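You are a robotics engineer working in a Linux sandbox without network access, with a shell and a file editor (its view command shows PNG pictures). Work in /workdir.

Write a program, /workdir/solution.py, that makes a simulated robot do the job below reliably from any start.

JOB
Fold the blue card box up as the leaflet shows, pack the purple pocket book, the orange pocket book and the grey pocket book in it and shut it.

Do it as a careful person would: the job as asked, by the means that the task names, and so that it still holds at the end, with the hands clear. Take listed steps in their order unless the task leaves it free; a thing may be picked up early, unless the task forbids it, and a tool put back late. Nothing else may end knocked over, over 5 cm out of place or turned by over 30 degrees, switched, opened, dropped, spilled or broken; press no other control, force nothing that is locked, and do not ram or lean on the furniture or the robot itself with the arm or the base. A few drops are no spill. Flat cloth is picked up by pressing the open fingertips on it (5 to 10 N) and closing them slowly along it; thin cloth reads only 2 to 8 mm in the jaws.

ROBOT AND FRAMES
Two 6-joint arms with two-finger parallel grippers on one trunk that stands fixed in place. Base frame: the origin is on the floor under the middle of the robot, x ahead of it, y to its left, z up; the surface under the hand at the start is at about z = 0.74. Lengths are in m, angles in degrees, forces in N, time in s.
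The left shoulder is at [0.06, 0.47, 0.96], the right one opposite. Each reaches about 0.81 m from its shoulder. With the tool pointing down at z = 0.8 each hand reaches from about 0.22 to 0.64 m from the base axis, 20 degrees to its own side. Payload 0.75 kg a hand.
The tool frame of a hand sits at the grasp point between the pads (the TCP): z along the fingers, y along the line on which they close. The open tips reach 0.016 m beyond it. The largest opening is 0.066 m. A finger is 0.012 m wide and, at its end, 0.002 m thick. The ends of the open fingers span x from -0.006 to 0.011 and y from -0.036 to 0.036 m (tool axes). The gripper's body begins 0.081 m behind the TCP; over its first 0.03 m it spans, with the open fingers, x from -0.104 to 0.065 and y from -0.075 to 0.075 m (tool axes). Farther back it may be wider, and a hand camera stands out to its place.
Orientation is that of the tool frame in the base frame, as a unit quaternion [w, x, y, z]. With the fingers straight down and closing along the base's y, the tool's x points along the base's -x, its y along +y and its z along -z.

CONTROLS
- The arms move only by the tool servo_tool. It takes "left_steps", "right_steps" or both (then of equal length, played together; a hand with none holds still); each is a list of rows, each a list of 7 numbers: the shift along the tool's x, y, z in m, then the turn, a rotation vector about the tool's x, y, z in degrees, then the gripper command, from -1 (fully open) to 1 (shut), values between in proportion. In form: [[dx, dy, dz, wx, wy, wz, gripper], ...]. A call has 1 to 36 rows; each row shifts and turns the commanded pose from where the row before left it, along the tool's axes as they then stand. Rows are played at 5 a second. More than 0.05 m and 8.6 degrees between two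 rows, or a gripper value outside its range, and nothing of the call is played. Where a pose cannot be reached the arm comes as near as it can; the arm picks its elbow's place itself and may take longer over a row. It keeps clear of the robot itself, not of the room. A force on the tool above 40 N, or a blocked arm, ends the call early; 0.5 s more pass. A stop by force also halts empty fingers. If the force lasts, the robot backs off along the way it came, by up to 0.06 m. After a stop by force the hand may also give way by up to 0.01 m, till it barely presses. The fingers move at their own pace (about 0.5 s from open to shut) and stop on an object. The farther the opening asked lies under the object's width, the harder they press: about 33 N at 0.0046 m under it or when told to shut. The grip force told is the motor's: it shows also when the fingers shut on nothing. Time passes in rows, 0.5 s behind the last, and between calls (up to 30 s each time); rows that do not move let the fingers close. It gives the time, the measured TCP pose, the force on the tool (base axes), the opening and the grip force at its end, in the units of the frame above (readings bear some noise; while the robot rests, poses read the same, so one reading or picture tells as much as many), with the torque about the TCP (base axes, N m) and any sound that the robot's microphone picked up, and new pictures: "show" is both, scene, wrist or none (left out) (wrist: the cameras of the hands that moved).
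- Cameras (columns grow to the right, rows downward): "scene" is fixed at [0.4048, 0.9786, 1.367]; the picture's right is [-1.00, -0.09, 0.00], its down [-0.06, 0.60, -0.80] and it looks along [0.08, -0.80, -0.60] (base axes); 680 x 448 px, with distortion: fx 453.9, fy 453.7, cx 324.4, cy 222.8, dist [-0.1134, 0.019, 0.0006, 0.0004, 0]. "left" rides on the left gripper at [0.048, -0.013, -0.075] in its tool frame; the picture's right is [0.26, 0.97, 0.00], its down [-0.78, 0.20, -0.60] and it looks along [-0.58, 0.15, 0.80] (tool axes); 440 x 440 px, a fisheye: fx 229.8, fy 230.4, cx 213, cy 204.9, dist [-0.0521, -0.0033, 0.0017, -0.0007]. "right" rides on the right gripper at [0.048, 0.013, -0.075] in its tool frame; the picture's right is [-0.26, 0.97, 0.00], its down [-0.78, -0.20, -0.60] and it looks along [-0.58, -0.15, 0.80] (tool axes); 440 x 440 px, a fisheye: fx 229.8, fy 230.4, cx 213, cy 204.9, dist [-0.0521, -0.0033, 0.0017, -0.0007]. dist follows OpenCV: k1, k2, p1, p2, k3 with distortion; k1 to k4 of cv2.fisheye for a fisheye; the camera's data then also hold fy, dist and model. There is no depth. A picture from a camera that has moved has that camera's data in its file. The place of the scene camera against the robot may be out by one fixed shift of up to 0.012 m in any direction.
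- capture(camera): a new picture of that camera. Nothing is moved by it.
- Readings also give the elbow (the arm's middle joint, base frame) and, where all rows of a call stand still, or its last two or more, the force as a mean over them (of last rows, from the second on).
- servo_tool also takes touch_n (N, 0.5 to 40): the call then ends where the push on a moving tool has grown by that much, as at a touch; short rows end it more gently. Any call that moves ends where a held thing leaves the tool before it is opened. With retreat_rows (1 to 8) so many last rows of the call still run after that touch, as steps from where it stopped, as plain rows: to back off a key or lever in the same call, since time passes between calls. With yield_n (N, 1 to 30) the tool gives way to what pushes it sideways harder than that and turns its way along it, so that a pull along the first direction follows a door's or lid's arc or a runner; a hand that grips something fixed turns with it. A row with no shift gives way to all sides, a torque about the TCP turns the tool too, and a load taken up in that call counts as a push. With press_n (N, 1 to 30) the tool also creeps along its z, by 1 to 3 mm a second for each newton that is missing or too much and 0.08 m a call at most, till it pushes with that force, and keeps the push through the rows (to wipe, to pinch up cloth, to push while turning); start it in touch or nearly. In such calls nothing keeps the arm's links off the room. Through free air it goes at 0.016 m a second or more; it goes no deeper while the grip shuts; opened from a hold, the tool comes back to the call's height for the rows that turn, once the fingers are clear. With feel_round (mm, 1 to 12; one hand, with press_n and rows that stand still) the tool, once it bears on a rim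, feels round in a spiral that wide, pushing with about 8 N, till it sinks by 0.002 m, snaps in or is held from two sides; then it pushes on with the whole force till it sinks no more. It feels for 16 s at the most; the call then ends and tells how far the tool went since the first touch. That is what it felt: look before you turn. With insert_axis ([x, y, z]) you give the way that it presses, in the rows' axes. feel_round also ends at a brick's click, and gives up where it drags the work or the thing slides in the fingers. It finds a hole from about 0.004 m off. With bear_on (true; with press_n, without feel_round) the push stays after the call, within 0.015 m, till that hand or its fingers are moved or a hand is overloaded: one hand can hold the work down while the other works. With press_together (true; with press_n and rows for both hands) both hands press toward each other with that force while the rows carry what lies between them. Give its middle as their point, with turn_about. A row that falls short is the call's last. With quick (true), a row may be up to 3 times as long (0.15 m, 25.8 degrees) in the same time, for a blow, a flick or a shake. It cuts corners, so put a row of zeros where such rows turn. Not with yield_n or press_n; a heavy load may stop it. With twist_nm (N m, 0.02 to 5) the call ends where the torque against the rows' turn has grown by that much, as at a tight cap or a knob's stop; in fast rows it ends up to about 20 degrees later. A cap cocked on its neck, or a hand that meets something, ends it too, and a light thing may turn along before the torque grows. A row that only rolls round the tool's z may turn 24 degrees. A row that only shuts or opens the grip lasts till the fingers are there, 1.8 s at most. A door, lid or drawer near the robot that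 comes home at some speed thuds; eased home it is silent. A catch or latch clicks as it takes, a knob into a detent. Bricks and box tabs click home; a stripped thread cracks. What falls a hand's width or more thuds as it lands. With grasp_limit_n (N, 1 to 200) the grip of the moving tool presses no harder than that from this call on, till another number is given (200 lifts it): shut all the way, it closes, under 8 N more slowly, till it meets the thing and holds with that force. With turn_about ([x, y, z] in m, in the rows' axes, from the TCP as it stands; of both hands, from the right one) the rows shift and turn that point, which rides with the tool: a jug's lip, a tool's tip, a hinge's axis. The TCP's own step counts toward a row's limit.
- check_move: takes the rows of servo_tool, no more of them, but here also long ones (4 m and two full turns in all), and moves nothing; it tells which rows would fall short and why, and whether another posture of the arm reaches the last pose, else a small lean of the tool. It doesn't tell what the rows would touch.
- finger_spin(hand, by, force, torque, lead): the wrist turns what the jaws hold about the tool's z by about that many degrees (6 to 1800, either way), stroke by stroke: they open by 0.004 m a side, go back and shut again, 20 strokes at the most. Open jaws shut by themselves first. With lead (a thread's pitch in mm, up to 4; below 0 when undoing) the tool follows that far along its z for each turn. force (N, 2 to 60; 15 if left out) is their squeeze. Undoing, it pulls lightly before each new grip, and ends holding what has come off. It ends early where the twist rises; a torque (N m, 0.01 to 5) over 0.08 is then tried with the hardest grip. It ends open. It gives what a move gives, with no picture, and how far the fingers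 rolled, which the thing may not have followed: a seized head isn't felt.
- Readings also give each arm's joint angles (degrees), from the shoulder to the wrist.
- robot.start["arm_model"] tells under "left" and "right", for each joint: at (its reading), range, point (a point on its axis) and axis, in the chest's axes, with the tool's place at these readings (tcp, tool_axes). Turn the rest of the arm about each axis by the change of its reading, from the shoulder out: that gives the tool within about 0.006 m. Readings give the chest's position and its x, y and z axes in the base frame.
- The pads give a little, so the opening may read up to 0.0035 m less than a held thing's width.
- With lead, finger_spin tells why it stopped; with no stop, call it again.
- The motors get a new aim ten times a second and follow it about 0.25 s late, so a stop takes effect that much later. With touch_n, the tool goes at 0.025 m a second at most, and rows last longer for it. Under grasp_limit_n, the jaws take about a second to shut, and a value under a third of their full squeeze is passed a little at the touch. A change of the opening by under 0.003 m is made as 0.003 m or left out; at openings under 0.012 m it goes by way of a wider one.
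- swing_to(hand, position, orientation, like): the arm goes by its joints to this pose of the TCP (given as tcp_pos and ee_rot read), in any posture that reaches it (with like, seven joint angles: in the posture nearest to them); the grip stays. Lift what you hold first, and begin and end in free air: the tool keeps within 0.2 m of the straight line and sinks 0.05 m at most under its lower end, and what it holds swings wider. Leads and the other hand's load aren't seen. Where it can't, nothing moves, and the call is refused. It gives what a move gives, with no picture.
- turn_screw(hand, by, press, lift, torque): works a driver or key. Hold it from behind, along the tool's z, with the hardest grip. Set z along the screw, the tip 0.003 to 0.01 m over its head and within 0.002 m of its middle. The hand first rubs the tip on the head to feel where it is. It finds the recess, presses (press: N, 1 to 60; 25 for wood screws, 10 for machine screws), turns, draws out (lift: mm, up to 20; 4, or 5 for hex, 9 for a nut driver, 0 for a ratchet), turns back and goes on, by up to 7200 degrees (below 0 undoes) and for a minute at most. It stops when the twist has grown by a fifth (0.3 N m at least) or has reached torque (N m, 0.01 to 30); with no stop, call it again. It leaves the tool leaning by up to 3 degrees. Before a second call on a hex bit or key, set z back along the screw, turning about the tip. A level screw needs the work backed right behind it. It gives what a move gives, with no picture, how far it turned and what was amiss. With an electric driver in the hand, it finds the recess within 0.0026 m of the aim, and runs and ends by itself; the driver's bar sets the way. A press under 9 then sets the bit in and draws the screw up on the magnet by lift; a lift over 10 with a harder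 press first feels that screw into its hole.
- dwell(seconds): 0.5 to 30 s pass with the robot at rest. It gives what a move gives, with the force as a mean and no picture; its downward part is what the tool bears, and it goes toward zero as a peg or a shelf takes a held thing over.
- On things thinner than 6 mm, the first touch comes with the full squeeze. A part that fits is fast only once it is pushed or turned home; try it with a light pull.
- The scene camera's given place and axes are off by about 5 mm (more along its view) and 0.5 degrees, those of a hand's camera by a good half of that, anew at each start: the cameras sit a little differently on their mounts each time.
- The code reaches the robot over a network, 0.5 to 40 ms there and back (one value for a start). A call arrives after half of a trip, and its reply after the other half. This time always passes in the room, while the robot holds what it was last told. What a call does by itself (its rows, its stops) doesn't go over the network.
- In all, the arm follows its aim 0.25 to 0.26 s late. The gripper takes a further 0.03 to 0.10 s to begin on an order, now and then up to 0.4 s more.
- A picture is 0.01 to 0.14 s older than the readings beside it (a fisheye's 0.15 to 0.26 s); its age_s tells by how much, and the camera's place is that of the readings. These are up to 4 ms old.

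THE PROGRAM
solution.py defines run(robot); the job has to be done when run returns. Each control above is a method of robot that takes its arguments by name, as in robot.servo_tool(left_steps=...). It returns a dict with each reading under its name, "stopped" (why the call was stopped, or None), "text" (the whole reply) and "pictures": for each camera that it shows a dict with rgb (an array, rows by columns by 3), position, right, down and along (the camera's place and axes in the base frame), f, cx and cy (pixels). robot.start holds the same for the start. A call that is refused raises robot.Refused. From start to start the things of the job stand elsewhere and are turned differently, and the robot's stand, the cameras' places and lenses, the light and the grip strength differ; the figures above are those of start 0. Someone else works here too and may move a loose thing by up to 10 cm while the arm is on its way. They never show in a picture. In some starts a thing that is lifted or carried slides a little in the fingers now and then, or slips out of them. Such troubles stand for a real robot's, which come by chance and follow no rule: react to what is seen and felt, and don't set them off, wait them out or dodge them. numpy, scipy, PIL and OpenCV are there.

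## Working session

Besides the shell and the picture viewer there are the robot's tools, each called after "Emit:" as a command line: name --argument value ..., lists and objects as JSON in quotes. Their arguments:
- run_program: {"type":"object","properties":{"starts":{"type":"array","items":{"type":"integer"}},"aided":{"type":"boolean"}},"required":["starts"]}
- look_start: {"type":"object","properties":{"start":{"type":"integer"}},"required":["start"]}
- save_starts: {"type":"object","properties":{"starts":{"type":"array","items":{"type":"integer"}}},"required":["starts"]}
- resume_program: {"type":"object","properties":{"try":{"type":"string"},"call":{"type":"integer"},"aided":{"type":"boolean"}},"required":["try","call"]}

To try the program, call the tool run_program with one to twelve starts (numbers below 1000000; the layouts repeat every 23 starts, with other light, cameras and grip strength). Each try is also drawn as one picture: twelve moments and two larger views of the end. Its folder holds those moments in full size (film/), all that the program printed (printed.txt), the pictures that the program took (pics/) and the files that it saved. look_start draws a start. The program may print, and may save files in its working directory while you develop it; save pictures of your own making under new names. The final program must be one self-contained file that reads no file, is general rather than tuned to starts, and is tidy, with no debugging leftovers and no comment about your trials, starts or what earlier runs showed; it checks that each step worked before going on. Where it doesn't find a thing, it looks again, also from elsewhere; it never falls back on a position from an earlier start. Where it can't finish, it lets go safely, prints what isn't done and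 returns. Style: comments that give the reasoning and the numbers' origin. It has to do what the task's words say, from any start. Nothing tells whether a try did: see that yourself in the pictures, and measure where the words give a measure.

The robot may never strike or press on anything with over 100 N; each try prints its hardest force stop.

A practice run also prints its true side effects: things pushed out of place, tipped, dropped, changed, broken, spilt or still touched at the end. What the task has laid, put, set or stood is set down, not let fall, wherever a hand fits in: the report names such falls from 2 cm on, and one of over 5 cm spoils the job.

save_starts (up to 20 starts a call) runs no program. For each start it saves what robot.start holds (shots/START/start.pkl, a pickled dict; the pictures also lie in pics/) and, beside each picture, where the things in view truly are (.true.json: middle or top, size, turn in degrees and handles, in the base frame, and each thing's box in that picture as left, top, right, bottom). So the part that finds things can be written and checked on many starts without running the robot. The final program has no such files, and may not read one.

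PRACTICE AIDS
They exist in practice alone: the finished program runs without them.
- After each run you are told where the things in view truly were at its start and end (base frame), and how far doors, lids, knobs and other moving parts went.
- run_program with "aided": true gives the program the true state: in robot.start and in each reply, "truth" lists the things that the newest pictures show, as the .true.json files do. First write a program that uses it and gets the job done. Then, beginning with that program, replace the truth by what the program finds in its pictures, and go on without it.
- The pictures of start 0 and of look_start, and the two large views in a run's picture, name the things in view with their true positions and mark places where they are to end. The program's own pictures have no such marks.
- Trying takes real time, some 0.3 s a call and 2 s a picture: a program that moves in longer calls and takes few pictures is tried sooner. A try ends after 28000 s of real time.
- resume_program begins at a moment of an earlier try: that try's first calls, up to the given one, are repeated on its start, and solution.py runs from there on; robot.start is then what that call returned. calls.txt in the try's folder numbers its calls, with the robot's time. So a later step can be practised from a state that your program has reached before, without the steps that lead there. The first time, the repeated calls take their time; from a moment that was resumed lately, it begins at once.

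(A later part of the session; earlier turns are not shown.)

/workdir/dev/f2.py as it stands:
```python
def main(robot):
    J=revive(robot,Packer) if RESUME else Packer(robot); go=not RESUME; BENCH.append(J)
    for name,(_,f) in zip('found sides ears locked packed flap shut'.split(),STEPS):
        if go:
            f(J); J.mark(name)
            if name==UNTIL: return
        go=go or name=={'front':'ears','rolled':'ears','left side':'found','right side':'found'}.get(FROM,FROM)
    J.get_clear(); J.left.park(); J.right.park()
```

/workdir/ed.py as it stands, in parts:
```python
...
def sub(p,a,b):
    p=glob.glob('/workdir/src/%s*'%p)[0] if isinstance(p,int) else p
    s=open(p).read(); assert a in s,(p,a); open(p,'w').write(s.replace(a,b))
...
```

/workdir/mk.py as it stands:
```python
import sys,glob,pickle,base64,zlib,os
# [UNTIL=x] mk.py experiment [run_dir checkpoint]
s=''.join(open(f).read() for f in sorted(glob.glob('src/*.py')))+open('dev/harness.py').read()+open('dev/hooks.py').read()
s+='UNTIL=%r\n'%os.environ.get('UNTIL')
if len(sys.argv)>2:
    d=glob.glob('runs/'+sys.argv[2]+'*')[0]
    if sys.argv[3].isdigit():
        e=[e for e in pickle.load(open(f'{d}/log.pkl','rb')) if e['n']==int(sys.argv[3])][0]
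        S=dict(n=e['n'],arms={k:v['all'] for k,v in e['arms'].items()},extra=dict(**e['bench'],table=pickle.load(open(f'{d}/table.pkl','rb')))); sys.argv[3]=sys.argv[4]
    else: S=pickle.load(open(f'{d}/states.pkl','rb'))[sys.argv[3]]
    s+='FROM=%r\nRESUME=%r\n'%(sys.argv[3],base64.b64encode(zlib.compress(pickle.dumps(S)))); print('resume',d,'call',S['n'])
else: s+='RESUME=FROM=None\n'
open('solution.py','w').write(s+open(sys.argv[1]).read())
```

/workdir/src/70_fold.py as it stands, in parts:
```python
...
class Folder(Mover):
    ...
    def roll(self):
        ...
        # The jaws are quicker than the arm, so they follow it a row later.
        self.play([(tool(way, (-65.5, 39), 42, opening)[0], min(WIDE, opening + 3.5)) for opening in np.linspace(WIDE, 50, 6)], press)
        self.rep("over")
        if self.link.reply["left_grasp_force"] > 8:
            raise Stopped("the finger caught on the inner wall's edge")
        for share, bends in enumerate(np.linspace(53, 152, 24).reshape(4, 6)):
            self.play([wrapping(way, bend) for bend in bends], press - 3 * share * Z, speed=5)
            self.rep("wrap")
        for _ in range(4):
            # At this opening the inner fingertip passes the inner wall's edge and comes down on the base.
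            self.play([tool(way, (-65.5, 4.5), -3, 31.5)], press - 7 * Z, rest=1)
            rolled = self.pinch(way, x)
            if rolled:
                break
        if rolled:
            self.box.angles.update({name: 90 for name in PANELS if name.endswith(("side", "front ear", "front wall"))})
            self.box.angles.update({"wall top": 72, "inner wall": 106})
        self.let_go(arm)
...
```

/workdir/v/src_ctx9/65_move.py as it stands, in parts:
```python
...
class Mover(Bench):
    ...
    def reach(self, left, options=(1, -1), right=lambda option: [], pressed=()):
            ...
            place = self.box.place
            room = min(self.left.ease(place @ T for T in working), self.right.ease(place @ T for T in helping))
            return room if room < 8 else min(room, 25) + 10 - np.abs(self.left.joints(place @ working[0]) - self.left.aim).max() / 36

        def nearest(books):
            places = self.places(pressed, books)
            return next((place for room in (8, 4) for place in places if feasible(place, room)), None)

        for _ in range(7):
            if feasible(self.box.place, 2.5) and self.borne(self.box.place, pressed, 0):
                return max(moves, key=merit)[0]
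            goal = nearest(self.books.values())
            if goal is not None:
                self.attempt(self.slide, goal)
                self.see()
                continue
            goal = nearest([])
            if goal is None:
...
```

```bash
cd /workdir && for d in runs/08[056]_* runs/09*; do echo -n "${d#runs/}: $(grep -h 'ear grip' $d/out.txt | head -1 | sed -E 's/.*open [0-9.]+ ([0-9.]+).*/\1/') $(grep -c ' shut tips' $d/out.txt); "; done | sed 's/_start/_/g'; echo; sed -i 's/        for _ in range(4):\n            # At this opening/X/' src/70_fold.py; PYTHONPATH=. python3 - <<'E'
from ed import *
sub(70,'''        for _ in range(4):
            # At this opening''','''        for _ in range(7):
            # At this opening''')
E
cat src/40_blank.py; sed -n '1,/^class Table/p' src/50_survey.py
```

```text
080_0: 33.2 30; 080_11: 28.8 8; 080_21: 25.4 0; 080_8:  0; 085_0: 33.0 4; 085_11: 28.4 19; 085_12: 31.6 10; 085_19: 27.4 5; 085_21: 25.5 4; 085_8:  0; 086_0: 33.2 4; 086_11: 29.5 7; 086_12: 31.8 0; 086_19: 26.6 9; 086_21: 26.0 10; 086_8: 32.8 2; 090_24: 31.6 0; 090_27: 19.9 0; 090_31: 33.0 2; 090_33: 32.8 2; 090_35: 32.7 4; 090_45: 32.2 4; 091_24: 32.1 2; 091_27: 19.9 32; 091_33: 33.2 3; 091_51: 32.8 4; 091_60: 26.3 10; 091_64: 32.8 2; 
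# --------------------------------------------------------------------------------- the flat blank

# The box frame has its origin on the table under the middle of the base, x along the base's long
# side and y towards the lid. The outline (right half) was measured in hand camera pictures.
CARD = 3.0
HALF_OUTLINE = [(0, -165.3), (42, -165.3), (43, -168.2), (75, -168.2), (76, -165.3), (101, -165.3),
                (104.2, -119), (106.2, -112), (106.2, -64), (109.8, -64), (109.8, -120.7),
                (143.5, -120.7), (153, -100), (153, -61), (154.8, -61), (154.8, 61), (152.8, 61),
                (152.8, 95.3), (143.2, 116), (110, 116), (110, 64), (106.2, 64), (106.2, 112),
                (102.2, 112), (102.2, 117.5), (115, 122.4), (126.7, 134.7), (137.2, 151.8),
                (142, 164.5), (142, 207.8), (102.2, 222.8), (102.2, 230), (96.3, 230), (86.3, 269.1),
                (0, 269.1)]
OUTLINE = np.array(HALF_OUTLINE + [(-x, y) for x, y in HALF_OUTLINE[-2:0:-1]], float)
SLOTS = [np.array([(x, -60), (x, -55.3), (x + 36, -55.3), (x + 36, -60)]) for x in (41, -77)]


def edge_samples(polygon, spacing=3.0):
    """Points along the longer edges of an anticlockwise polygon, with their outward normals."""
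    points, normals = [], []
    for a, b in zip(polygon, np.roll(polygon, -1, 0)):
        length = np.linalg.norm(b - a)
        if length >= 12:
            t = (b - a) / length
            for s in np.arange(3, length - 2.9, spacing):
                points.append([*(a + t * s), CARD])
                normals.append([t[1], -t[0], 0])
    return np.array(points), np.array(normals)


BLANK_EDGE, BLANK_NORMAL = (np.vstack(part) for part in zip(*map(edge_samples, [OUTLINE] + SLOTS)))


def match_blank(camera, centre, reach, yaws):
    """The place of the flat blank that best explains a picture's blue and wood, and its score."""
    step, half = 5.0, 300.0
    low, high = centre - reach - half, centre + reach + half
    blue = blueness(camera.plan_view(on_table(0, 0, 0), low, high + 1, step))
    evidence = (blue > 0.12).astype(np.float32) - (blue < -0.15)
    size = int(2 * half / step) + 1
    best = (-np.inf, None)
    for yaw in yaws:
        mask = np.zeros((size, size), np.uint8)
        corners = (OUTLINE @ rot_z(yaw)[:2, :2].T + half) / step
        cv2.fillPoly(mask, [np.round(corners * 16).astype(np.int32)], 1, shift=4)
        template = 2.0 * mask - cv2.dilate(mask, np.ones((9, 9)))
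        score = cv2.matchTemplate(evidence, template.astype(np.float32), cv2.TM_CCORR)
        row, column = np.unravel_index(np.argmax(score), score.shape)
        if score[row, column] / mask.sum() > best[0]:
            best = (score[row, column] / mask.sum(), on_table(*(low + half + step * vec(column, row)), yaw))
    return best


def nudged(T, x):
    """A pose shifted by x[:3] and turned about its own origin by x[3:], both in outer axes."""
    return pose(rot(x[3:6]) @ T[:3, :3], T[:3, 3] + x[:3])


def card_edge(camera, points, normals, radius):
    """Search the picture across some edge points for the steepest step from blue card to wood.

    Returns their pixels, their normals in the picture, the step's offset and whether one is there."""
    pixels = camera.project(points)
    tangent = camera.project(points + np.cross(Z, normals)) - pixels
    normal = tangent[:, ::-1] * [1, -1] / (np.linalg.norm(tangent, axis=1)[:, None] + 1e-9)
    normal *= np.sign(((camera.project(points + normals) - pixels) * normal).sum(1))[:, None]
    s, index = np.arange(-radius - 2, radius + 2.01, 0.5), np.arange(len(points))
    line = pixels[:, None] + normal[:, None] * s[None, :, None]
    c = camera.sample(camera.rgb[..., 2] - camera.rgb[..., 0], line)
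    b = camera.sample(camera.rgb.sum(-1) + 20, line) + 1e-3
    fall = c[:, 2:-6] - c[:, 6:-2]
    fits = (c[:, :-8] > 0.1 * b[:, :-8]) & (c[:, 8:] < -0.12 * b[:, 8:]) & (b[:, 8:] > 100)
    k = np.argmax(fall * fits * (1 - 0.3 * np.abs(s[4:-4]) / radius), 1)
    found = fits[index, k] & (k > 0) & (k < fall.shape[1] - 1) & (fall[index, k] > 20)
    k = np.clip(k, 1, fall.shape[1] - 2)
    before, peak, after = fall[index, k - 1], fall[index, k], fall[index, k + 1]
    between = np.clip(0.5 * (before - after) / np.minimum(before - 2 * peak + after, -1e-6), -1, 1)
    return pixels, normal, s[4:-4][k] + 0.5 * between, found


def fit_blank(camera, place):
    """Fit the camera's pose in the box frame to the flat blank's outline.

    Returns the pose, its information matrix and the number of edge points that agree with it."""
    T = inverse(place) @ camera.pose
    for radius in (20, 12, 6, 4, 3, 3):
        pixels, normal, offset, found = card_edge(camera.placed(T), BLANK_EDGE, BLANK_NORMAL, radius)
        J = np.column_stack([((camera.project(BLANK_EDGE, nudged(T, d)) - pixels) * normal).sum(1) / 0.01
                             for d in 0.01 * np.eye(6)])
        damping = np.diag([0.003] * 3 + [0.02] * 3) * radius
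        x = np.zeros(6)
        for n in range(8):
            weight = found / (1 + ((offset - J @ x) / max(0.4, 0.6 * radius / (2 + n))) ** 2)
            x = np.linalg.solve(J.T @ (J * weight[:, None]) + damping, J.T @ (weight * offset))
        T = nudged(T, x)
    return T, J.T @ (J * weight[:, None]), int((found & (np.abs(offset - J @ x) < 0.7)).sum())


def tip_corners(opening):
    return np.array([TIP_CORNER * (1, side, 1) + (0, side * opening / 2, 0) for side in (-1, 1)])


def find_tips(camera, mount):
    """The topmost pixels of the two fingertips, where they stand against the blue card."""
    blurred = cv2.GaussianBlur(camera.raw, (0, 0), 0.8)
    found = []
    for corner in tip_corners(camera.opening):
        x0, y0 = (camera.project(corner, mount) - (25, 35)).astype(int)
        patch = cv2.resize(blurred[y0:y0 + 70, x0:x0 + 50], None, fx=4, fy=4, interpolation=cv2.INTER_CUBIC)
        if blueness(patch[:20]).min() < 0.05:
            continue
        contrast = patch[..., 2] - patch[..., 0]
        finger = contrast < (np.percentile(contrast[:40], 50) + np.percentile(contrast, 2)) / 2
        count, labels = cv2.connectedComponents(finger.astype(np.uint8))
        touching = labels[-1][labels[-1] > 0]
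        if len(touching):
            rows, columns = np.nonzero(labels == np.bincount(touching).argmax())
            top = vec(columns[rows <= rows.min() + 1].mean(), rows.min())
            if 8 < top[0] < 192 and top[1] > 20:
                found.append((corner, (top + 0.5) / 4 - 0.5 + (x0, y0)))
    return found


def calibrate(arm, views, tips, box):
    """Find the joint offsets, camera mount and blank's place that best explain all views of it.

    Returns that place, and how far the worst of the views puts the blank from it."""
    whiten = [np.linalg.cholesky(np.linalg.inv(np.linalg.inv(info) + np.diag([0.04] * 3 + [0.0025] * 3))).T
              for _, _, info in views]

    def unpack(x):
        mount = pose(arm.given_mount[:3, :3] @ rot(x[9:12]), arm.given_mount[:3, 3] + x[6:9])
        return x[:6], mount, on_table(*(box[:2, 3] + x[12:14]), yaw_of(box) + x[14])

    def residuals(x):
        offsets, mount, place = unpack(x)
        # The errors to be expected, from the robot's description.
        out = [x / vec(1, 1, 1, 4, 4, 4, 4, 4, 4, 0.4, 0.4, 0.4, 100, 100, 20)]
        for (camera, seen, _), W in zip(views, whiten):
            T = inverse(place) @ arm.forward(camera.joints + offsets) @ mount
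            out.append(W @ np.r_[T[:3, 3] - seen[:3, 3], turn_of(T[:3, :3] @ seen[:3, :3].T)])
        out += [(views[0][0].project(corner, mount) - pixel) / 0.6 for corner, pixel in tips]
        return np.concatenate(out)

    x = gauss_newton(residuals, np.zeros(15))
    arm.offsets, arm.mount, place = unpack(x)
    return place, max(apart(place, arm.forward(camera.joints + arm.offsets) @ arm.mount @ inverse(seen))[0]
                      for camera, seen, _ in views)


# ----------------------------------------------------------------------- the box as it is folded

# Points along the rim of each panel's inner face, and points 1 mm farther along the rim.
RIMS = {name: np.array([points, points + np.cross(Z, normals)])
        for name, panel in PANELS.items() for points, normals in [edge_samples(np.array(panel[3]), 4.0)]}


def faces(box, eye, move):
    """For each panel, what takes its inner face to the face turned to the eye; cut edges are not blue."""
    frames = {name: move @ box.frame(name) for name in PANELS}
    return {name: T if apply(inverse(T), eye)[2] > 0 else T @ up(-CARD) for name, T in frames.items()}


def cast(points, eye):
    """Where points appear on the table's plane, z = 0, when seen from `eye`."""
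    return eye + (points - eye) * (eye[2] / np.maximum(eye[2] - points[..., 2:], 0.2 * eye[2]))


def silhouette(box, eye, low, size, step, move=np.eye(4)):
    """The box's outline on the table's plane as a mask."""
    mask = np.zeros((size, size), np.uint8)
    for name, T in faces(box, eye, move).items():
        cells = (cast(apply(T, [(x, y, CARD) for x, y in PANELS[name][3]]), eye)[:, :2] - low) / step
        cv2.fillConvexPoly(mask, cv2.convexHull(np.round(cells * 16).astype(np.int32)), 1, shift=4)
    return mask


def match_box(camera, box, loose, reach, turn):
    """The place, and the angles of the `loose` creases, whose outline best covers the blue.

    Also returns the share of the blue that this explains."""
    step, half = 2.5, 340.0
    low, size, margin = vec(-half, 50 - half), int(2 * half / step), int(reach / step)

    def evidence(margin):
        view = camera.plan_view(box.place, low - margin * step, low + (size + margin - 0.5) * step, step)
        masks = colour_masks(camera.tint(view))
        return masks["card"].astype(np.float32) - masks["wood"], apply(inverse(box.place), camera.pose[:3, 3])

    for _ in range(2 if loose else 1):
        (blue, eye), best = evidence(margin), (-np.inf, None)
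        for yaw in np.arange(-turn, turn + 1, 2):
            turned = about(50 * Y, rot_z(yaw))
            mask = silhouette(box, eye, low, size, step, turned)
            score = cv2.matchTemplate(blue, mask.astype(np.float32), cv2.TM_CCORR)
            row, column = np.unravel_index(np.argmax(score), score.shape)
            if score[row, column] > best[0]:
                best = (score[row, column], pose(p=vec(column - margin, row - margin, 0) * step) @ turned)
        box = Box(box.place @ best[1], box.angles)
        (blue, eye), margin, turn = evidence(0), 6, 2
        for name, angles in loose.items():
            # Of angles that look alike, the one nearest to what is expected wins.
            cost = cv2.contourArea(hull(PANELS[name][3])) / 2500
            box = max((box.folded({name: a}) for a in angles), key=lambda other: (
                (blue * silhouette(other, eye, low, size, step)).sum() - cost * abs(other.angles[name] - box.angles[name])))
    mask = silhouette(box, eye, low, size, step)
    near = cv2.dilate(mask, np.ones((21, 21))) > 0
    wrong = ((blue < 0) & (mask > 0)).sum() + ((blue > 0) & near & (mask == 0)).sum()
    return box, 1 - (wrong + 50) / (((blue > 0) & near).sum() + 50)


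def fit_box(camera, box, loose):
    """Refine the place and the folded creases on the box's outline against the table."""
    names = [name for name in PANELS if box.angles[name] or name in loose]
    doubt = vec(5, 5, 2, *(8 if name in loose else 2 for name in names))
    camera = camera.placed(inverse(box.place) @ camera.pose)
    eye, low = camera.pose[:3, 3], vec(-400, -350)

    def model(x):
        return box.folded({name: box.angles[name] + a for name, a in zip(names, x[3:])}), pose(rot_z(x[2]), (*x[:2], 0))

    def rims(x):
        other, move = model(x)
        return cast(np.concatenate([apply(T, RIMS[name]) for name, T in faces(other, eye, move).items()], 1), eye)

    x = np.zeros(len(doubt))
    for radius in (7, 5, 3, 2.5):
        (other, move), (points, ahead) = model(x), rims(x)
        normals = np.cross(ahead - points, Z)
        normals /= np.linalg.norm(normals, axis=1)[:, None] + 1e-9
        mask = silhouette(other, eye, low, 1600, 0.5, move)
        out, back = (camera.sample(mask, ((points + d * normals)[:, :2] - low) / 0.5).astype(int) for d in (0.8, -0.8))
        outer = out != back
        pixels, normal, offset, found = card_edge(camera, points[outer], (normals * (back - out)[:, None])[outer], radius)
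        J = np.column_stack([((camera.project(rims(x + d)[0][outer]) - pixels) * normal).sum(1) / 0.05
                             for d in 0.05 * np.eye(len(x))])
        change = np.zeros(len(x))
        for n in range(8):
            # Neighbouring points err alike, so each counts as a measurement to no better than 1 px.
            weight = found / (1 + ((offset - J @ change) / max(0.6, radius / (1 + n))) ** 2)
            change = np.linalg.solve(J.T @ (J * weight[:, None]) + np.diag(doubt ** -2.0),
                                     J.T @ (weight * offset) - x / doubt ** 2)
        x += change
    other, move = model(x)
    angles = {**box.angles, **{name: other.angles[name] for name in loose}}
    return Box(box.place @ move, angles), int((found & (np.abs(offset - J @ change) < 1)).sum())


def find_cut_edge(camera, box, name, angles):
    """The angle of a panel that stands over other card, where only its upper cut edge shows: a thin
    brown line on the blue. None if there is no such line."""
    lines = cv2.morphologyEx(cv2.GaussianBlur(camera.rgb[..., 0] / camera.wood[0], (0, 0), 1.2), cv2.MORPH_TOPHAT, np.ones((9, 9)))

    def strength(angle):
        points = apply(box.folded({name: angle}).frame(name), RIMS[name][0] - Z * CARD / 2)
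        points = points[points[:, 2] > 0.8 * points[:, 2].max()]
        return np.sqrt(camera.sample(lines, camera.project(apply(box.place, points)))).mean()

    best = max(angles, key=strength)
    return best if strength(best) > 0.19 else None


# ------------------------------------------------------------------------------------- the table

def hull(points):
    return cv2.convexHull(np.asarray(points, np.float32)[:, :2].copy())


def inside(polygon, points):
    """How far the outermost of some points lies inside a polygon."""
    return min(cv2.pointPolygonTest(polygon, (float(p[0]), float(p[1])), True) for p in points)


class Table:
```

```bash
cd /workdir && python3 mock.py dev/f2.py 2 11 | sed -E 's/(lef|rig|ove) //g' && python3 mk.py dev/f2.py
```

```text
2 1258s c5 ear >397,199,-97 cal loc >402,248,-112 cal cal car cal cal pac >357,308,-112 >357,250,-67 fla >354,214,-74 shu 
11 1317s c8 >366,339,-100 >369,301,-70 ear >385,276,-47 cal >365,170,-85 loc >350,230,-85 cal cal cal car cal pac >320,275,-85 fla >337,235,-77 shu 
```

Emit:
run_program --starts '[48,49,52,53,55,57,59,61,62,63,65,66]' --aided true

```text
start 48: the program ran to its end; ended at 1847 s after 1094 calls; force stops 0; side effects: none; picture: runs/092_start48/film.png
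truly, at the start (base frame, m): blue card box middle [0.442, 0.254, 0.741], turned -82.0 degrees; purple pocket book middle [0.52, 0.003, 0.748], turned 72.0 degrees; blue card box inside top [0.443, 0.254, 0.743], turned -82.0 degrees; orange pocket book middle [0.408, -0.166, 0.748], turned 148.0 degrees; grey pocket book middle [0.356, 0.0, 0.748], turned -76.0 degrees; blue card box front wall middle [0.354, 0.242, 0.741], turned to -0.0 degrees (shut 90.0, open 0.0); blue card box wall top middle [0.327, 0.238, 0.741], turned to -0.0 degrees (shut 90.0, open 0.0); blue card box inner wall middle [0.301, 0.234, 0.741], turned to -0.0 degrees (shut 90.0, open 0.0); blue card box left front ear middle [0.335, 0.371, 0.741], turned to -0.0 degrees (shut 90.0, open 0.0); blue card box left side middle [0.424, 0.384, 0.741], turned to 0.0 degrees (shut 90.0, open 0.0); letter i block middle [0.285, -0.087, 0.752], turned -82.0 degrees; blue card box right front ear middle [0.371, 0.112, 0.741], turned to -0.0 degrees (shut 90.0, open 0.0); blue card box back wall middle [0.529, 0.266, 0.741], turned to -0.0 degrees (shut 90.0, open 0.0); blue card box right side middle [0.46, 0.125, 0.741], turned to 0.0 degrees (shut 90.0, open 0.0); blue card box left back ear middle [0.511, 0.396, 0.741], turned to 0.0 degrees (shut 90.0, open 0.0); blue card box right back ear middle [0.547, 0.137, 0.741], turned to 0.0 degrees (shut 90.0, open 0.0)
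truly, at the end (base frame, m): blue card box inside top [0.347, 0.234, 0.743], turned -78.0 degrees; blue card box left lid wing middle [0.329, 0.335, 0.771], turned to 88.4 degrees (shut 90.0, open 0.0); blue card box left side middle [0.324, 0.338, 0.766], turned to 90.2 degrees (shut 90.0, open 0.0); blue card box lid middle [0.353, 0.235, 0.788], turned to 93.7 degrees (shut 90.0, open 0.0); blue card box wall top middle [0.286, 0.221, 0.789], turned to 93.5 degrees (shut 90.0, open 0.0); blue card box lid flap middle [0.294, 0.223, 0.768], turned to 86.0 degrees (shut 90.0, open 0.0); blue card box inner wall middle [0.29, 0.222, 0.766], turned to 85.6 degrees (shut 90.0, open 0.0); blue card box front wall middle [0.283, 0.221, 0.766], turned to 89.4 degrees (shut 90.0, open 0.0); blue card box back wall middle [0.409, 0.247, 0.766], turned to 87.4 degrees (shut 90.0, open 0.0); iron type frame middle [0.582, -0.39, 0.75], turned -91.0 degrees; blue card box right lid wing middle [0.371, 0.134, 0.771], turned to 87.9 degrees (shut 90.0, open 0.0); letter r block middle [0.523, -0.24, 0.752], turned -90.0 degrees; blue card box right side middle [0.367, 0.13, 0.766], turned to 90.1 degrees (shut 90.0, open 0.0)
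truly, parts that move: blue card box front wall turns from 90 (shut) to 0 (open) degrees: -0 at the start, -0.3 to 90.5 on the way, 89.4 at the end; blue card box wall top turns from 90 (shut) to 0 (open) degrees: -0 at the start, -0 to 135.6 on the way, 93.5 at the end; blue card box inner wall turns from 90 (shut) to 0 (open) degrees: -0 at the start, -1.3 to 110.2 on the way, 85.6 at the end; blue card box left front ear turns from 90 (shut) to 0 (open) degrees: -0 at the start, -66.4 to 150 on the way, 89.6 at the end; blue card box left side turns from 90 (shut) to 0 (open) degrees: 0 at the start, -0.1 to 157.1 on the way, 90.2 at the end; blue card box right front ear turns from 90 (shut) to 0 (open) degrees: -0 at the start, -68.1 to 151.4 on the way, 89.6 at the end; blue card box back wall turns from 90 (shut) to 0 (open) degrees: -0 at the start, -0.5 to 90.5 on the way, 87.4 at the end; blue card box right side turns from 90 (shut) to 0 (open) degrees: 0 at the start, 0 to 157.8 on the way, 90.1 at the end

start 49: the program ran to its end; ended at 170 s after 95 calls; force stops 0; side effects: none; picture: runs/092_start49/film.png
truly, at the start (base frame, m): blue card box middle [0.443, 0.251, 0.741], turned -75.0 degrees; purple pocket book middle [0.375, 0.045, 0.748], turned 65.0 degrees; blue card box inside top [0.445, 0.251, 0.743], turned -75.0 degrees; orange pocket book middle [0.491, 0.015, 0.748], turned 159.0 degrees; grey pocket book middle [0.587, -0.202, 0.748], turned 128.0 degrees; blue card box front wall middle [0.358, 0.227, 0.741], turned to -0.0 degrees (shut 90.0, open 0.0); blue card box wall top middle [0.332, 0.22, 0.741], turned to -0.0 degrees (shut 90.0, open 0.0); blue card box inner wall middle [0.306, 0.213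, 0.741], turned to -0.0 degrees (shut 90.0, open 0.0); letter i block middle [0.343, -0.133, 0.752], turned -86.0 degrees; blue card box left front ear middle [0.322, 0.353, 0.741], turned to -0.0 degrees (shut 90.0, open 0.0); blue card box right front ear middle [0.391, 0.101, 0.741], turned to -0.0 degrees (shut 90.0, open 0.0); blue card box left side middle [0.409, 0.377, 0.741], turned to 0.0 degrees (shut 90.0, open 0.0); blue card box right side middle [0.478, 0.125, 0.741], turned to 0.0 degrees (shut 90.0, open 0.0); blue card box back wall middle [0.528, 0.274, 0.741], turned to -0.0 degrees (shut 90.0, open 0.0); blue card box left back ear middle [0.493, 0.4, 0.741], turned to 0.0 degrees (shut 90.0, open 0.0); blue card box right back ear middle [0.562, 0.148, 0.741], turned to 0.0 degrees (shut 90.0, open 0.0)
truly, at the end (base frame, m): blue card box middle [0.443, 0.251, 0.741], turned -75.0 degrees; purple pocket book middle [0.375, 0.045, 0.748], turned 65.0 degrees; blue card box inside top [0.445, 0.251, 0.743], turned -75.0 degrees; orange pocket book middle [0.491, 0.015, 0.748], turned 159.0 degrees; grey pocket book middle [0.587, -0.202, 0.748], turned 128.0 degrees; letter i block middle [0.343, -0.133, 0.752], turned -86.0 degrees; blue card box left front ear middle [0.322, 0.353, 0.741], turned to -0.0 degrees (shut 90.0, open 0.0); blue card box left side middle [0.409, 0.377, 0.741], turned to 0.0 degrees (shut 90.0, open 0.0); blue card box left back ear middle [0.493, 0.4, 0.741], turned to 0.0 degrees (shut 90.0, open 0.0); blue card box right front ear middle [0.391, 0.101, 0.741], turned to -0.0 degrees (shut 90.0, open 0.0); letter r block middle [0.568, -0.304, 0.752], turned -94.0 degrees; blue card box front wall middle [0.358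, 0.227, 0.741], turned to -0.0 degrees (shut 90.0, open 0.0); blue card box wall top middle [0.332, 0.22, 0.741], turned to -0.0 degrees (shut 90.0, open 0.0); blue card box inner wall middle [0.306, 0.213, 0.741], turned to -0.0 degrees (shut 90.0, open 0.0); blue card box left lid wing middle [0.579, 0.412, 0.741], turned to 0.0 degrees (shut 90.0, open 0.0); blue card box right side middle [0.478, 0.125, 0.741], turned to 0.0 degrees (shut 90.0, open 0.0)
truly, parts that move: blue card box front wall turns from 90 (shut) to 0 (open) degrees: -0 at the start, -0 to -0 on the way, -0 at the end; blue card box wall top turns from 90 (shut) to 0 (open) degrees: -0 at the start, -0 to -0 on the way, -0 at the end; blue card box inner wall turns from 90 (shut) to 0 (open) degrees: -0 at the start, -0 to -0 on the way, -0 at the end; blue card box left front ear turns from 90 (shut) to 0 (open) degrees: -0 at the start, -0 to -0 on the way, -0 at the end; blue card box right front ear turns from 90 (shut) to 0 (open) degrees: -0 at the start, -0 to -0 on the way, -0 at the end; blue card box left side turns from 90 (shut) to 0 (open) degrees: 0 at the start, 0 to 0 on the way, 0 at the end; blue card box right side turns from 90 (shut) to 0 (open) degrees: 0 at the start, 0 to 0 on the way, 0 at the end; blue card box back wall turns from 90 (shut) to 0 (open) degrees: -0 at the start, -0 to -0 on the way, -0 at the end
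EXC

start 52: the program ran to its end; ended at 1729 s after 1039 calls; force stops 0; side effects: none; picture: runs/092_start52/film.png
truly, at the start (base frame, m): blue card box middle [0.373, 0.402, 0.741], turned -73.0 degrees; purple pocket book middle [0.421, 0.092, 0.748], turned -57.0 degrees; blue card box inside top [0.375, 0.402, 0.743], turned -73.0 degrees; orange pocket book middle [0.274, 0.116, 0.748], turned 25.0 degrees; grey pocket book middle [0.387, -0.136, 0.748], turned 162.0 degrees; letter i block middle [0.277, -0.029, 0.752], turned -76.0 degrees; blue card box right front ear middle [0.326, 0.25, 0.741], turned to -0.0 degrees (shut 90.0, open 0.0); blue card box left side middle [0.335, 0.527, 0.741], turned to 0.0 degrees (shut 90.0, open 0.0); blue card box left front ear middle [0.249, 0.5, 0.741], turned to -0.0 degrees (shut 90.0, open 0.0); blue card box front wall middle [0.289, 0.376, 0.741], turned to -0.0 degrees (shut 90.0, open 0.0); blue card box wall top middle [0.263, 0.368, 0.741], turned to -0.0 degrees (shut 90.0, open 0.0); blue card box right side middle [0.412, 0.277, 0.741], turned to 0.0 degrees (shut 90.0, open 0.0); letter r block middle [0.529, -0.158, 0.752], turned -84.0 degrees; blue card box inner wall middle [0.237, 0.36, 0.741], turned to -0.0 degrees (shut 90.0, open 0.0); blue card box left back ear middle [0.419, 0.552, 0.741], turned to 0.0 degrees (shut 90.0, open 0.0); blue card box back wall middle [0.458, 0.428, 0.741], turned to -0.0 degrees (shut 90.0, open 0.0)
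truly, at the end (base frame, m): blue card box inside top [0.339, 0.185, 0.743], turned -69.0 degrees; blue card box left lid wing middle [0.305, 0.281, 0.771], turned to 90.7 degrees (shut 90.0, open 0.0); blue card box left side middle [0.299, 0.284, 0.766], turned to 89.7 degrees (shut 90.0, open 0.0); blue card box lid middle [0.344, 0.186, 0.788], turned to 93.6 degrees (shut 90.0, open 0.0); blue card box wall top middle [0.28, 0.162, 0.789], turned to 94.0 degrees (shut 90.0, open 0.0); blue card box back wall middle [0.398, 0.207, 0.766], turned to 87.4 degrees (shut 90.0, open 0.0); blue card box lid flap middle [0.288, 0.165, 0.768], turned to 86.0 degrees (shut 90.0, open 0.0); blue card box inner wall middle [0.284, 0.164, 0.765], turned to 85.1 degrees (shut 90.0, open 0.0); blue card box front wall middle [0.277, 0.161, 0.766], turned to 89.4 degrees (shut 90.0, open 0.0)
truly, parts that move: blue card box right front ear turns from 90 (shut) to 0 (open) degrees: -0 at the start, -42.3 to 152 on the way, 89.6 at the end; blue card box left side turns from 90 (shut) to 0 (open) degrees: 0 at the start, 0 to 153.9 on the way, 89.7 at the end; blue card box left front ear turns from 90 (shut) to 0 (open) degrees: -0 at the start, -55.8 to 149.8 on the way, 89.6 at the end; blue card box front wall turns from 90 (shut) to 0 (open) degrees: -0 at the start, -0.3 to 90.6 on the way, 89.4 at the end; blue card box wall top turns from 90 (shut) to 0 (open) degrees: -0 at the start, -0 to 141.7 on the way, 94 at the end; blue card box right side turns from 90 (shut) to 0 (open) degrees: 0 at the start, 0 to 151.1 on the way, 90.4 at the end; blue card box inner wall turns from 90 (shut) to 0 (open) degrees: -0 at the start, -1.1 to 108.7 on the way, 85.1 at the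 end; blue card box left back ear turns from 90 (shut) to 0 (open) degrees: 0 at the start, -55.7 to 150.7 on the way, 89.4 at the end

start 53: the program ran to its end; ended at 1760 s after 1020 calls; force stops 0; side effects: none; picture: runs/092_start53/film.png
truly, at the start (base frame, m): blue card box middle [0.369, 0.185, 0.741], turned -92.0 degrees; purple pocket book middle [0.474, -0.189, 0.748], turned 77.0 degrees; blue card box inside top [0.37, 0.185, 0.743], turned -92.0 degrees; orange pocket book middle [0.512, -0.097, 0.748], turned -109.0 degrees; grey pocket book middle [0.293, -0.083, 0.748], turned -123.0 degrees; blue card box back wall middle [0.457, 0.182, 0.741], turned to -0.0 degrees (shut 90.0, open 0.0); blue card box front wall middle [0.28, 0.188, 0.741], turned to -0.0 degrees (shut 90.0, open 0.0); blue card box wall top middle [0.253, 0.189, 0.741], turned to -0.0 degrees (shut 90.0, open 0.0); letter i block middle [0.269, -0.209, 0.752], turned -84.0 degrees; blue card box left side middle [0.373, 0.316, 0.741], turned to 0.0 degrees (shut 90.0, open 0.0); blue card box right side middle [0.365, 0.055, 0.741], turned to 0.0 degrees (shut 90.0, open 0.0); blue card box inner wall middle [0.226, 0.19, 0.741], turned to -0.0 degrees (shut 90.0, open 0.0); blue card box left back ear middle [0.461, 0.313, 0.741], turned to 0.0 degrees (shut 90.0, open 0.0); blue card box right back ear middle [0.452, 0.052, 0.741], turned to 0.0 degrees (shut 90.0, open 0.0); blue card box left front ear middle [0.283, 0.319, 0.741], turned to -0.0 degrees (shut 90.0, open 0.0); blue card box right front ear middle [0.275, 0.058, 0.741], turned to -0.0 degrees (shut 90.0, open 0.0)
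truly, at the end (base frame, m): blue card box inside top [0.341, 0.224, 0.743], turned -75.0 degrees; blue card box left lid wing middle [0.317, 0.323, 0.769], turned to 90.8 degrees (shut 90.0, open 0.0); blue card box left side middle [0.311, 0.326, 0.766], turned to 90.3 degrees (shut 90.0, open 0.0); blue card box lid middle [0.346, 0.225, 0.787], turned to 94.6 degrees (shut 90.0, open 0.0); blue card box wall top middle [0.28, 0.207, 0.789], turned to 94.8 degrees (shut 90.0, open 0.0); letter r block middle [0.502, -0.369, 0.752], turned -91.0 degrees; blue card box back wall middle [0.402, 0.24, 0.766], turned to 87.5 degrees (shut 90.0, open 0.0); blue card box lid flap middle [0.288, 0.21, 0.765], turned to 85.0 degrees (shut 90.0, open 0.0); blue card box inner wall middle [0.284, 0.208, 0.765], turned to 84.3 degrees (shut 90.0, open 0.0); blue card box front wall middle [0.277, 0.207, 0.766], turned to 89.4 degrees (shut 90.0, open 0.0); letter i block middle [0.269, -0.209, 0.752], turned -84.0 degrees; iron type frame middle [0.556, -0.521, 0.75], turned -93.0 degrees; star block middle [0.572, -0.372, 0.752], turned -90.0 degrees; blue card box right side middle [0.367, 0.121, 0.766], turned to 90.9 degrees (shut 90.0, open 0.0)
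truly, parts that move: blue card box back wall turns from 90 (shut) to 0 (open) degrees: -0 at the start, -0.6 to 90.5 on the way, 87.5 at the end; blue card box front wall turns from 90 (shut) to 0 (open) degrees: -0 at the start, -0.1 to 90.6 on the way, 89.4 at the end; blue card box wall top turns from 90 (shut) to 0 (open) degrees: -0 at the start, -0 to 140.9 on the way, 94.8 at the end; blue card box left side turns from 90 (shut) to 0 (open) degrees: 0 at the start, 0 to 157.4 on the way, 90.3 at the end; blue card box right side turns from 90 (shut) to 0 (open) degrees: 0 at the start, 0 to 158.7 on the way, 90.9 at the end; blue card box inner wall turns from 90 (shut) to 0 (open) degrees: -0 at the start, -1.2 to 108.6 on the way, 84.3 at the end; blue card box left back ear turns from 90 (shut) to 0 (open) degrees: 0 at the start, -67.4 to 151.6 on the way, 89.4 at the end; blue card box right back ear turns from 90 (shut) to 0 (open) degrees: 0 at the start, -71.2 to 151.7 on the way, 89.5 at the end

start 55: the program ran to its end; ended at 1552 s after 902 calls; force stops 0; side effects: none; picture: runs/092_start55/film.png
truly, at the start (base frame, m): blue card box middle [0.41, 0.228, 0.741], turned -70.0 degrees; purple pocket book middle [0.328, -0.074, 0.748], turned -123.0 degrees; blue card box inside top [0.412, 0.229, 0.743], turned -70.0 degrees; orange pocket book middle [0.619, -0.175, 0.748], turned -118.0 degrees; grey pocket book middle [0.451, -0.253, 0.748], turned -32.0 degrees; letter i block middle [0.293, -0.22, 0.752], turned -76.0 degrees; blue card box front wall middle [0.327, 0.198, 0.741], turned to -0.0 degrees (shut 90.0, open 0.0); blue card box wall top middle [0.302, 0.189, 0.741], turned to -0.0 degrees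 (shut 90.0, open 0.0); blue card box inner wall middle [0.276, 0.179, 0.741], turned to -0.0 degrees (shut 90.0, open 0.0); blue card box left front ear middle [0.281, 0.32, 0.741], turned to -0.0 degrees (shut 90.0, open 0.0); blue card box left side middle [0.366, 0.351, 0.741], turned to 0.0 degrees (shut 90.0, open 0.0); blue card box right front ear middle [0.37, 0.075, 0.741], turned to -0.0 degrees (shut 90.0, open 0.0); blue card box back wall middle [0.493, 0.258, 0.741], turned to -0.0 degrees (shut 90.0, open 0.0); blue card box right side middle [0.455, 0.105, 0.741], turned to 0.0 degrees (shut 90.0, open 0.0); blue card box left back ear middle [0.448, 0.381, 0.741], turned to 0.0 degrees (shut 90.0, open 0.0); blue card box right back ear middle [0.537, 0.135, 0.741], turned to 0.0 degrees (shut 90.0, open 0.0)
truly, at the end (base frame, m): blue card box inside top [0.331, 0.234, 0.743], turned -81.0 degrees; blue card box left lid wing middle [0.318, 0.335, 0.771], turned to 89.7 degrees (shut 90.0, open 0.0); blue card box left side middle [0.313, 0.338, 0.766], turned to 90.5 degrees (shut 90.0, open 0.0); blue card box lid middle [0.336, 0.234, 0.789], turned to 93.5 degrees (shut 90.0, open 0.0); blue card box wall top middle [0.269, 0.224, 0.789], turned to 94.3 degrees (shut 90.0, open 0.0); blue card box lid flap middle [0.277, 0.225, 0.768], turned to 86.1 degrees (shut 90.0, open 0.0); blue card box inner wall middle [0.273, 0.224, 0.765], turned to 84.8 degrees (shut 90.0, open 0.0); blue card box front wall middle [0.266, 0.223, 0.766], turned to 89.4 degrees (shut 90.0, open 0.0); blue card box back wall middle [0.394, 0.243, 0.766], turned to 87.4 degrees (shut 90.0, open 0.0); letter i block middle [0.293, -0.22, 0.752], turned -76.0 degrees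; letter r block middle [0.546, -0.347, 0.752], turned -84.0 degrees; iron type frame middle [0.62, -0.491, 0.75], turned -85.0 degrees; blue card box right side middle [0.346, 0.128, 0.766], turned to 89.8 degrees (shut 90.0, open 0.0)
truly, parts that move: blue card box front wall turns from 90 (shut) to 0 (open) degrees: -0 at the start, -0.1 to 90.5 on the way, 89.4 at the end; blue card box wall top turns from 90 (shut) to 0 (open) degrees: -0 at the start, -0 to 139.2 on the way, 94.3 at the end; blue card box inner wall turns from 90 (shut) to 0 (open) degrees: -0 at the start, -1.2 to 109.8 on the way, 84.8 at the end; blue card box left front ear turns from 90 (shut) to 0 (open) degrees: -0 at the start, -68.6 to 149.7 on the way, 89.6 at the end; blue card box left side turns from 90 (shut) to 0 (open) degrees: 0 at the start, 0 to 157.8 on the way, 90.5 at the end; blue card box right front ear turns from 90 (shut) to 0 (open) degrees: -0 at the start, -42.1 to 152.8 on the way, 89.6 at the end; blue card box back wall turns from 90 (shut) to 0 (open) degrees: -0 at the start, -0.8 to 90.5 on the way, 87.4 at the end; blue card box right side turns from 90 (shut) to 0 (open) degrees: 0 at the start, 0 to 152.3 on the way, 89.8 at the end

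start 57: the program ran to its end; ended at 1191 s after 701 calls; force stops 1, the hardest at 40 N; side effects: none; picture: runs/092_start57/film.png
truly, at the start (base frame, m): blue card box middle [0.353, 0.349, 0.741], turned -107.0 degrees; purple pocket book middle [0.349, 0.001, 0.748], turned -69.0 degrees; blue card box inside top [0.355, 0.348, 0.743], turned -107.0 degrees; orange pocket book middle [0.529, 0.073, 0.748], turned -164.0 degrees; grey pocket book middle [0.424, -0.194, 0.748], turned -90.0 degrees; letter i block middle [0.295, -0.07, 0.752], turned -75.0 degrees; blue card box front wall middle [0.269, 0.374, 0.741], turned to -0.0 degrees (shut 90.0, open 0.0); blue card box back wall middle [0.438, 0.323, 0.741], turned to -0.0 degrees (shut 90.0, open 0.0); blue card box wall top middle [0.242, 0.382, 0.741], turned to -0.0 degrees (shut 90.0, open 0.0); blue card box right side middle [0.316, 0.223, 0.741], turned to 0.0 degrees (shut 90.0, open 0.0); blue card box inner wall middle [0.217, 0.389, 0.741], turned to -0.0 degrees (shut 90.0, open 0.0); blue card box right front ear middle [0.23, 0.249, 0.741], turned to -0.0 degrees (shut 90.0, open 0.0); blue card box right back ear middle [0.4, 0.199, 0.741], turned to 0.0 degrees (shut 90.0, open 0.0); blue card box left side middle [0.391, 0.474, 0.741], turned to 0.0 degrees (shut 90.0, open 0.0); blue card box left front ear middle [0.304, 0.499, 0.741], turned to -0.0 degrees (shut 90.0, open 0.0); blue card box left back ear middle [0.475, 0.449, 0.741], turned to 0.0 degrees (shut 90.0, open 0.0)
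truly, at the end (base frame, m): blue card box middle [0.382, 0.218, 0.742], turned -102.0 degrees; purple pocket book middle [0.349, 0.001, 0.748], turned -69.0 degrees; blue card box inside top [0.383, 0.217, 0.743], turned -102.0 degrees; orange pocket book middle [0.598, 0.007, 0.748], turned -179.0 degrees; grey pocket book middle [0.424, -0.194, 0.748], turned -90.0 degrees; blue card box wall top middle [0.322, 0.231, 0.789], turned to 91.4 degrees (shut 90.0, open 0.0); blue card box inner wall middle [0.326, 0.23, 0.766], turned to 87.8 degrees (shut 90.0, open 0.0); blue card box front wall middle [0.319, 0.231, 0.766], turned to 89.4 degrees (shut 90.0, open 0.0); blue card box right back ear middle [0.426, 0.127, 0.766], turned to 86.7 degrees (shut 90.0, open 0.0); blue card box left back ear middle [0.459, 0.282, 0.765], turned to 87.5 degrees (shut 90.0, open 0.0); blue card box left side middle [0.404, 0.321, 0.766], turned to 91.5 degrees (shut 90.0, open 0.0); blue card box right side middle [0.359, 0.113, 0.766], turned to 89.3 degrees (shut 90.0, open 0.0); blue card box back wall middle [0.468, 0.199, 0.742], turned to -0.2 degrees (shut 90.0, open 0.0); blue card box lid middle [0.549, 0.182, 0.742], turned to 0.2 degrees (shut 90.0, open 0.0); blue card box left lid wing middle [0.577, 0.298, 0.742], turned to 0.2 degrees (shut 90.0, open 0.0); blue card box right lid wing middle [0.527, 0.064, 0.742], turned to 0.9 degrees (shut 90.0, open 0.0)
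truly, parts that move: blue card box front wall turns from 90 (shut) to 0 (open) degrees: -0 at the start, -0.1 to 90 on the way, 89.4 at the end; blue card box back wall turns from 90 (shut) to 0 (open) degrees: -0 at the start, -0.6 to 1.3 on the way, -0.2 at the end; blue card box wall top turns from 90 (shut) to 0 (open) degrees: -0 at the start, -0 to 139.6 on the way, 91.4 at the end; blue card box right side turns from 90 (shut) to 0 (open) degrees: 0 at the start, 0 to 158.9 on the way, 89.3 at the end; blue card box inner wall turns from 90 (shut) to 0 (open) degrees: -0 at the start, -1.1 to 109 on the way, 87.8 at the end; blue card box right front ear turns from 90 (shut) to 0 (open) degrees: -0 at the start, -72.2 to 150.5 on the way, 89.6 at the end; blue card box right back ear turns from 90 (shut) to 0 (open) degrees: 0 at the start, -72.2 to 149.7 on the way, 86.7 at the end; blue card box left side turns from 90 (shut) to 0 (open) degrees: 0 at the start, 0 to 158.2 on the way, 91.5 at the end
EXC

start 59: the program ran to its end; ended at 1962 s after 1167 calls; force stops 0; side effects: none; picture: runs/092_start59/film.png
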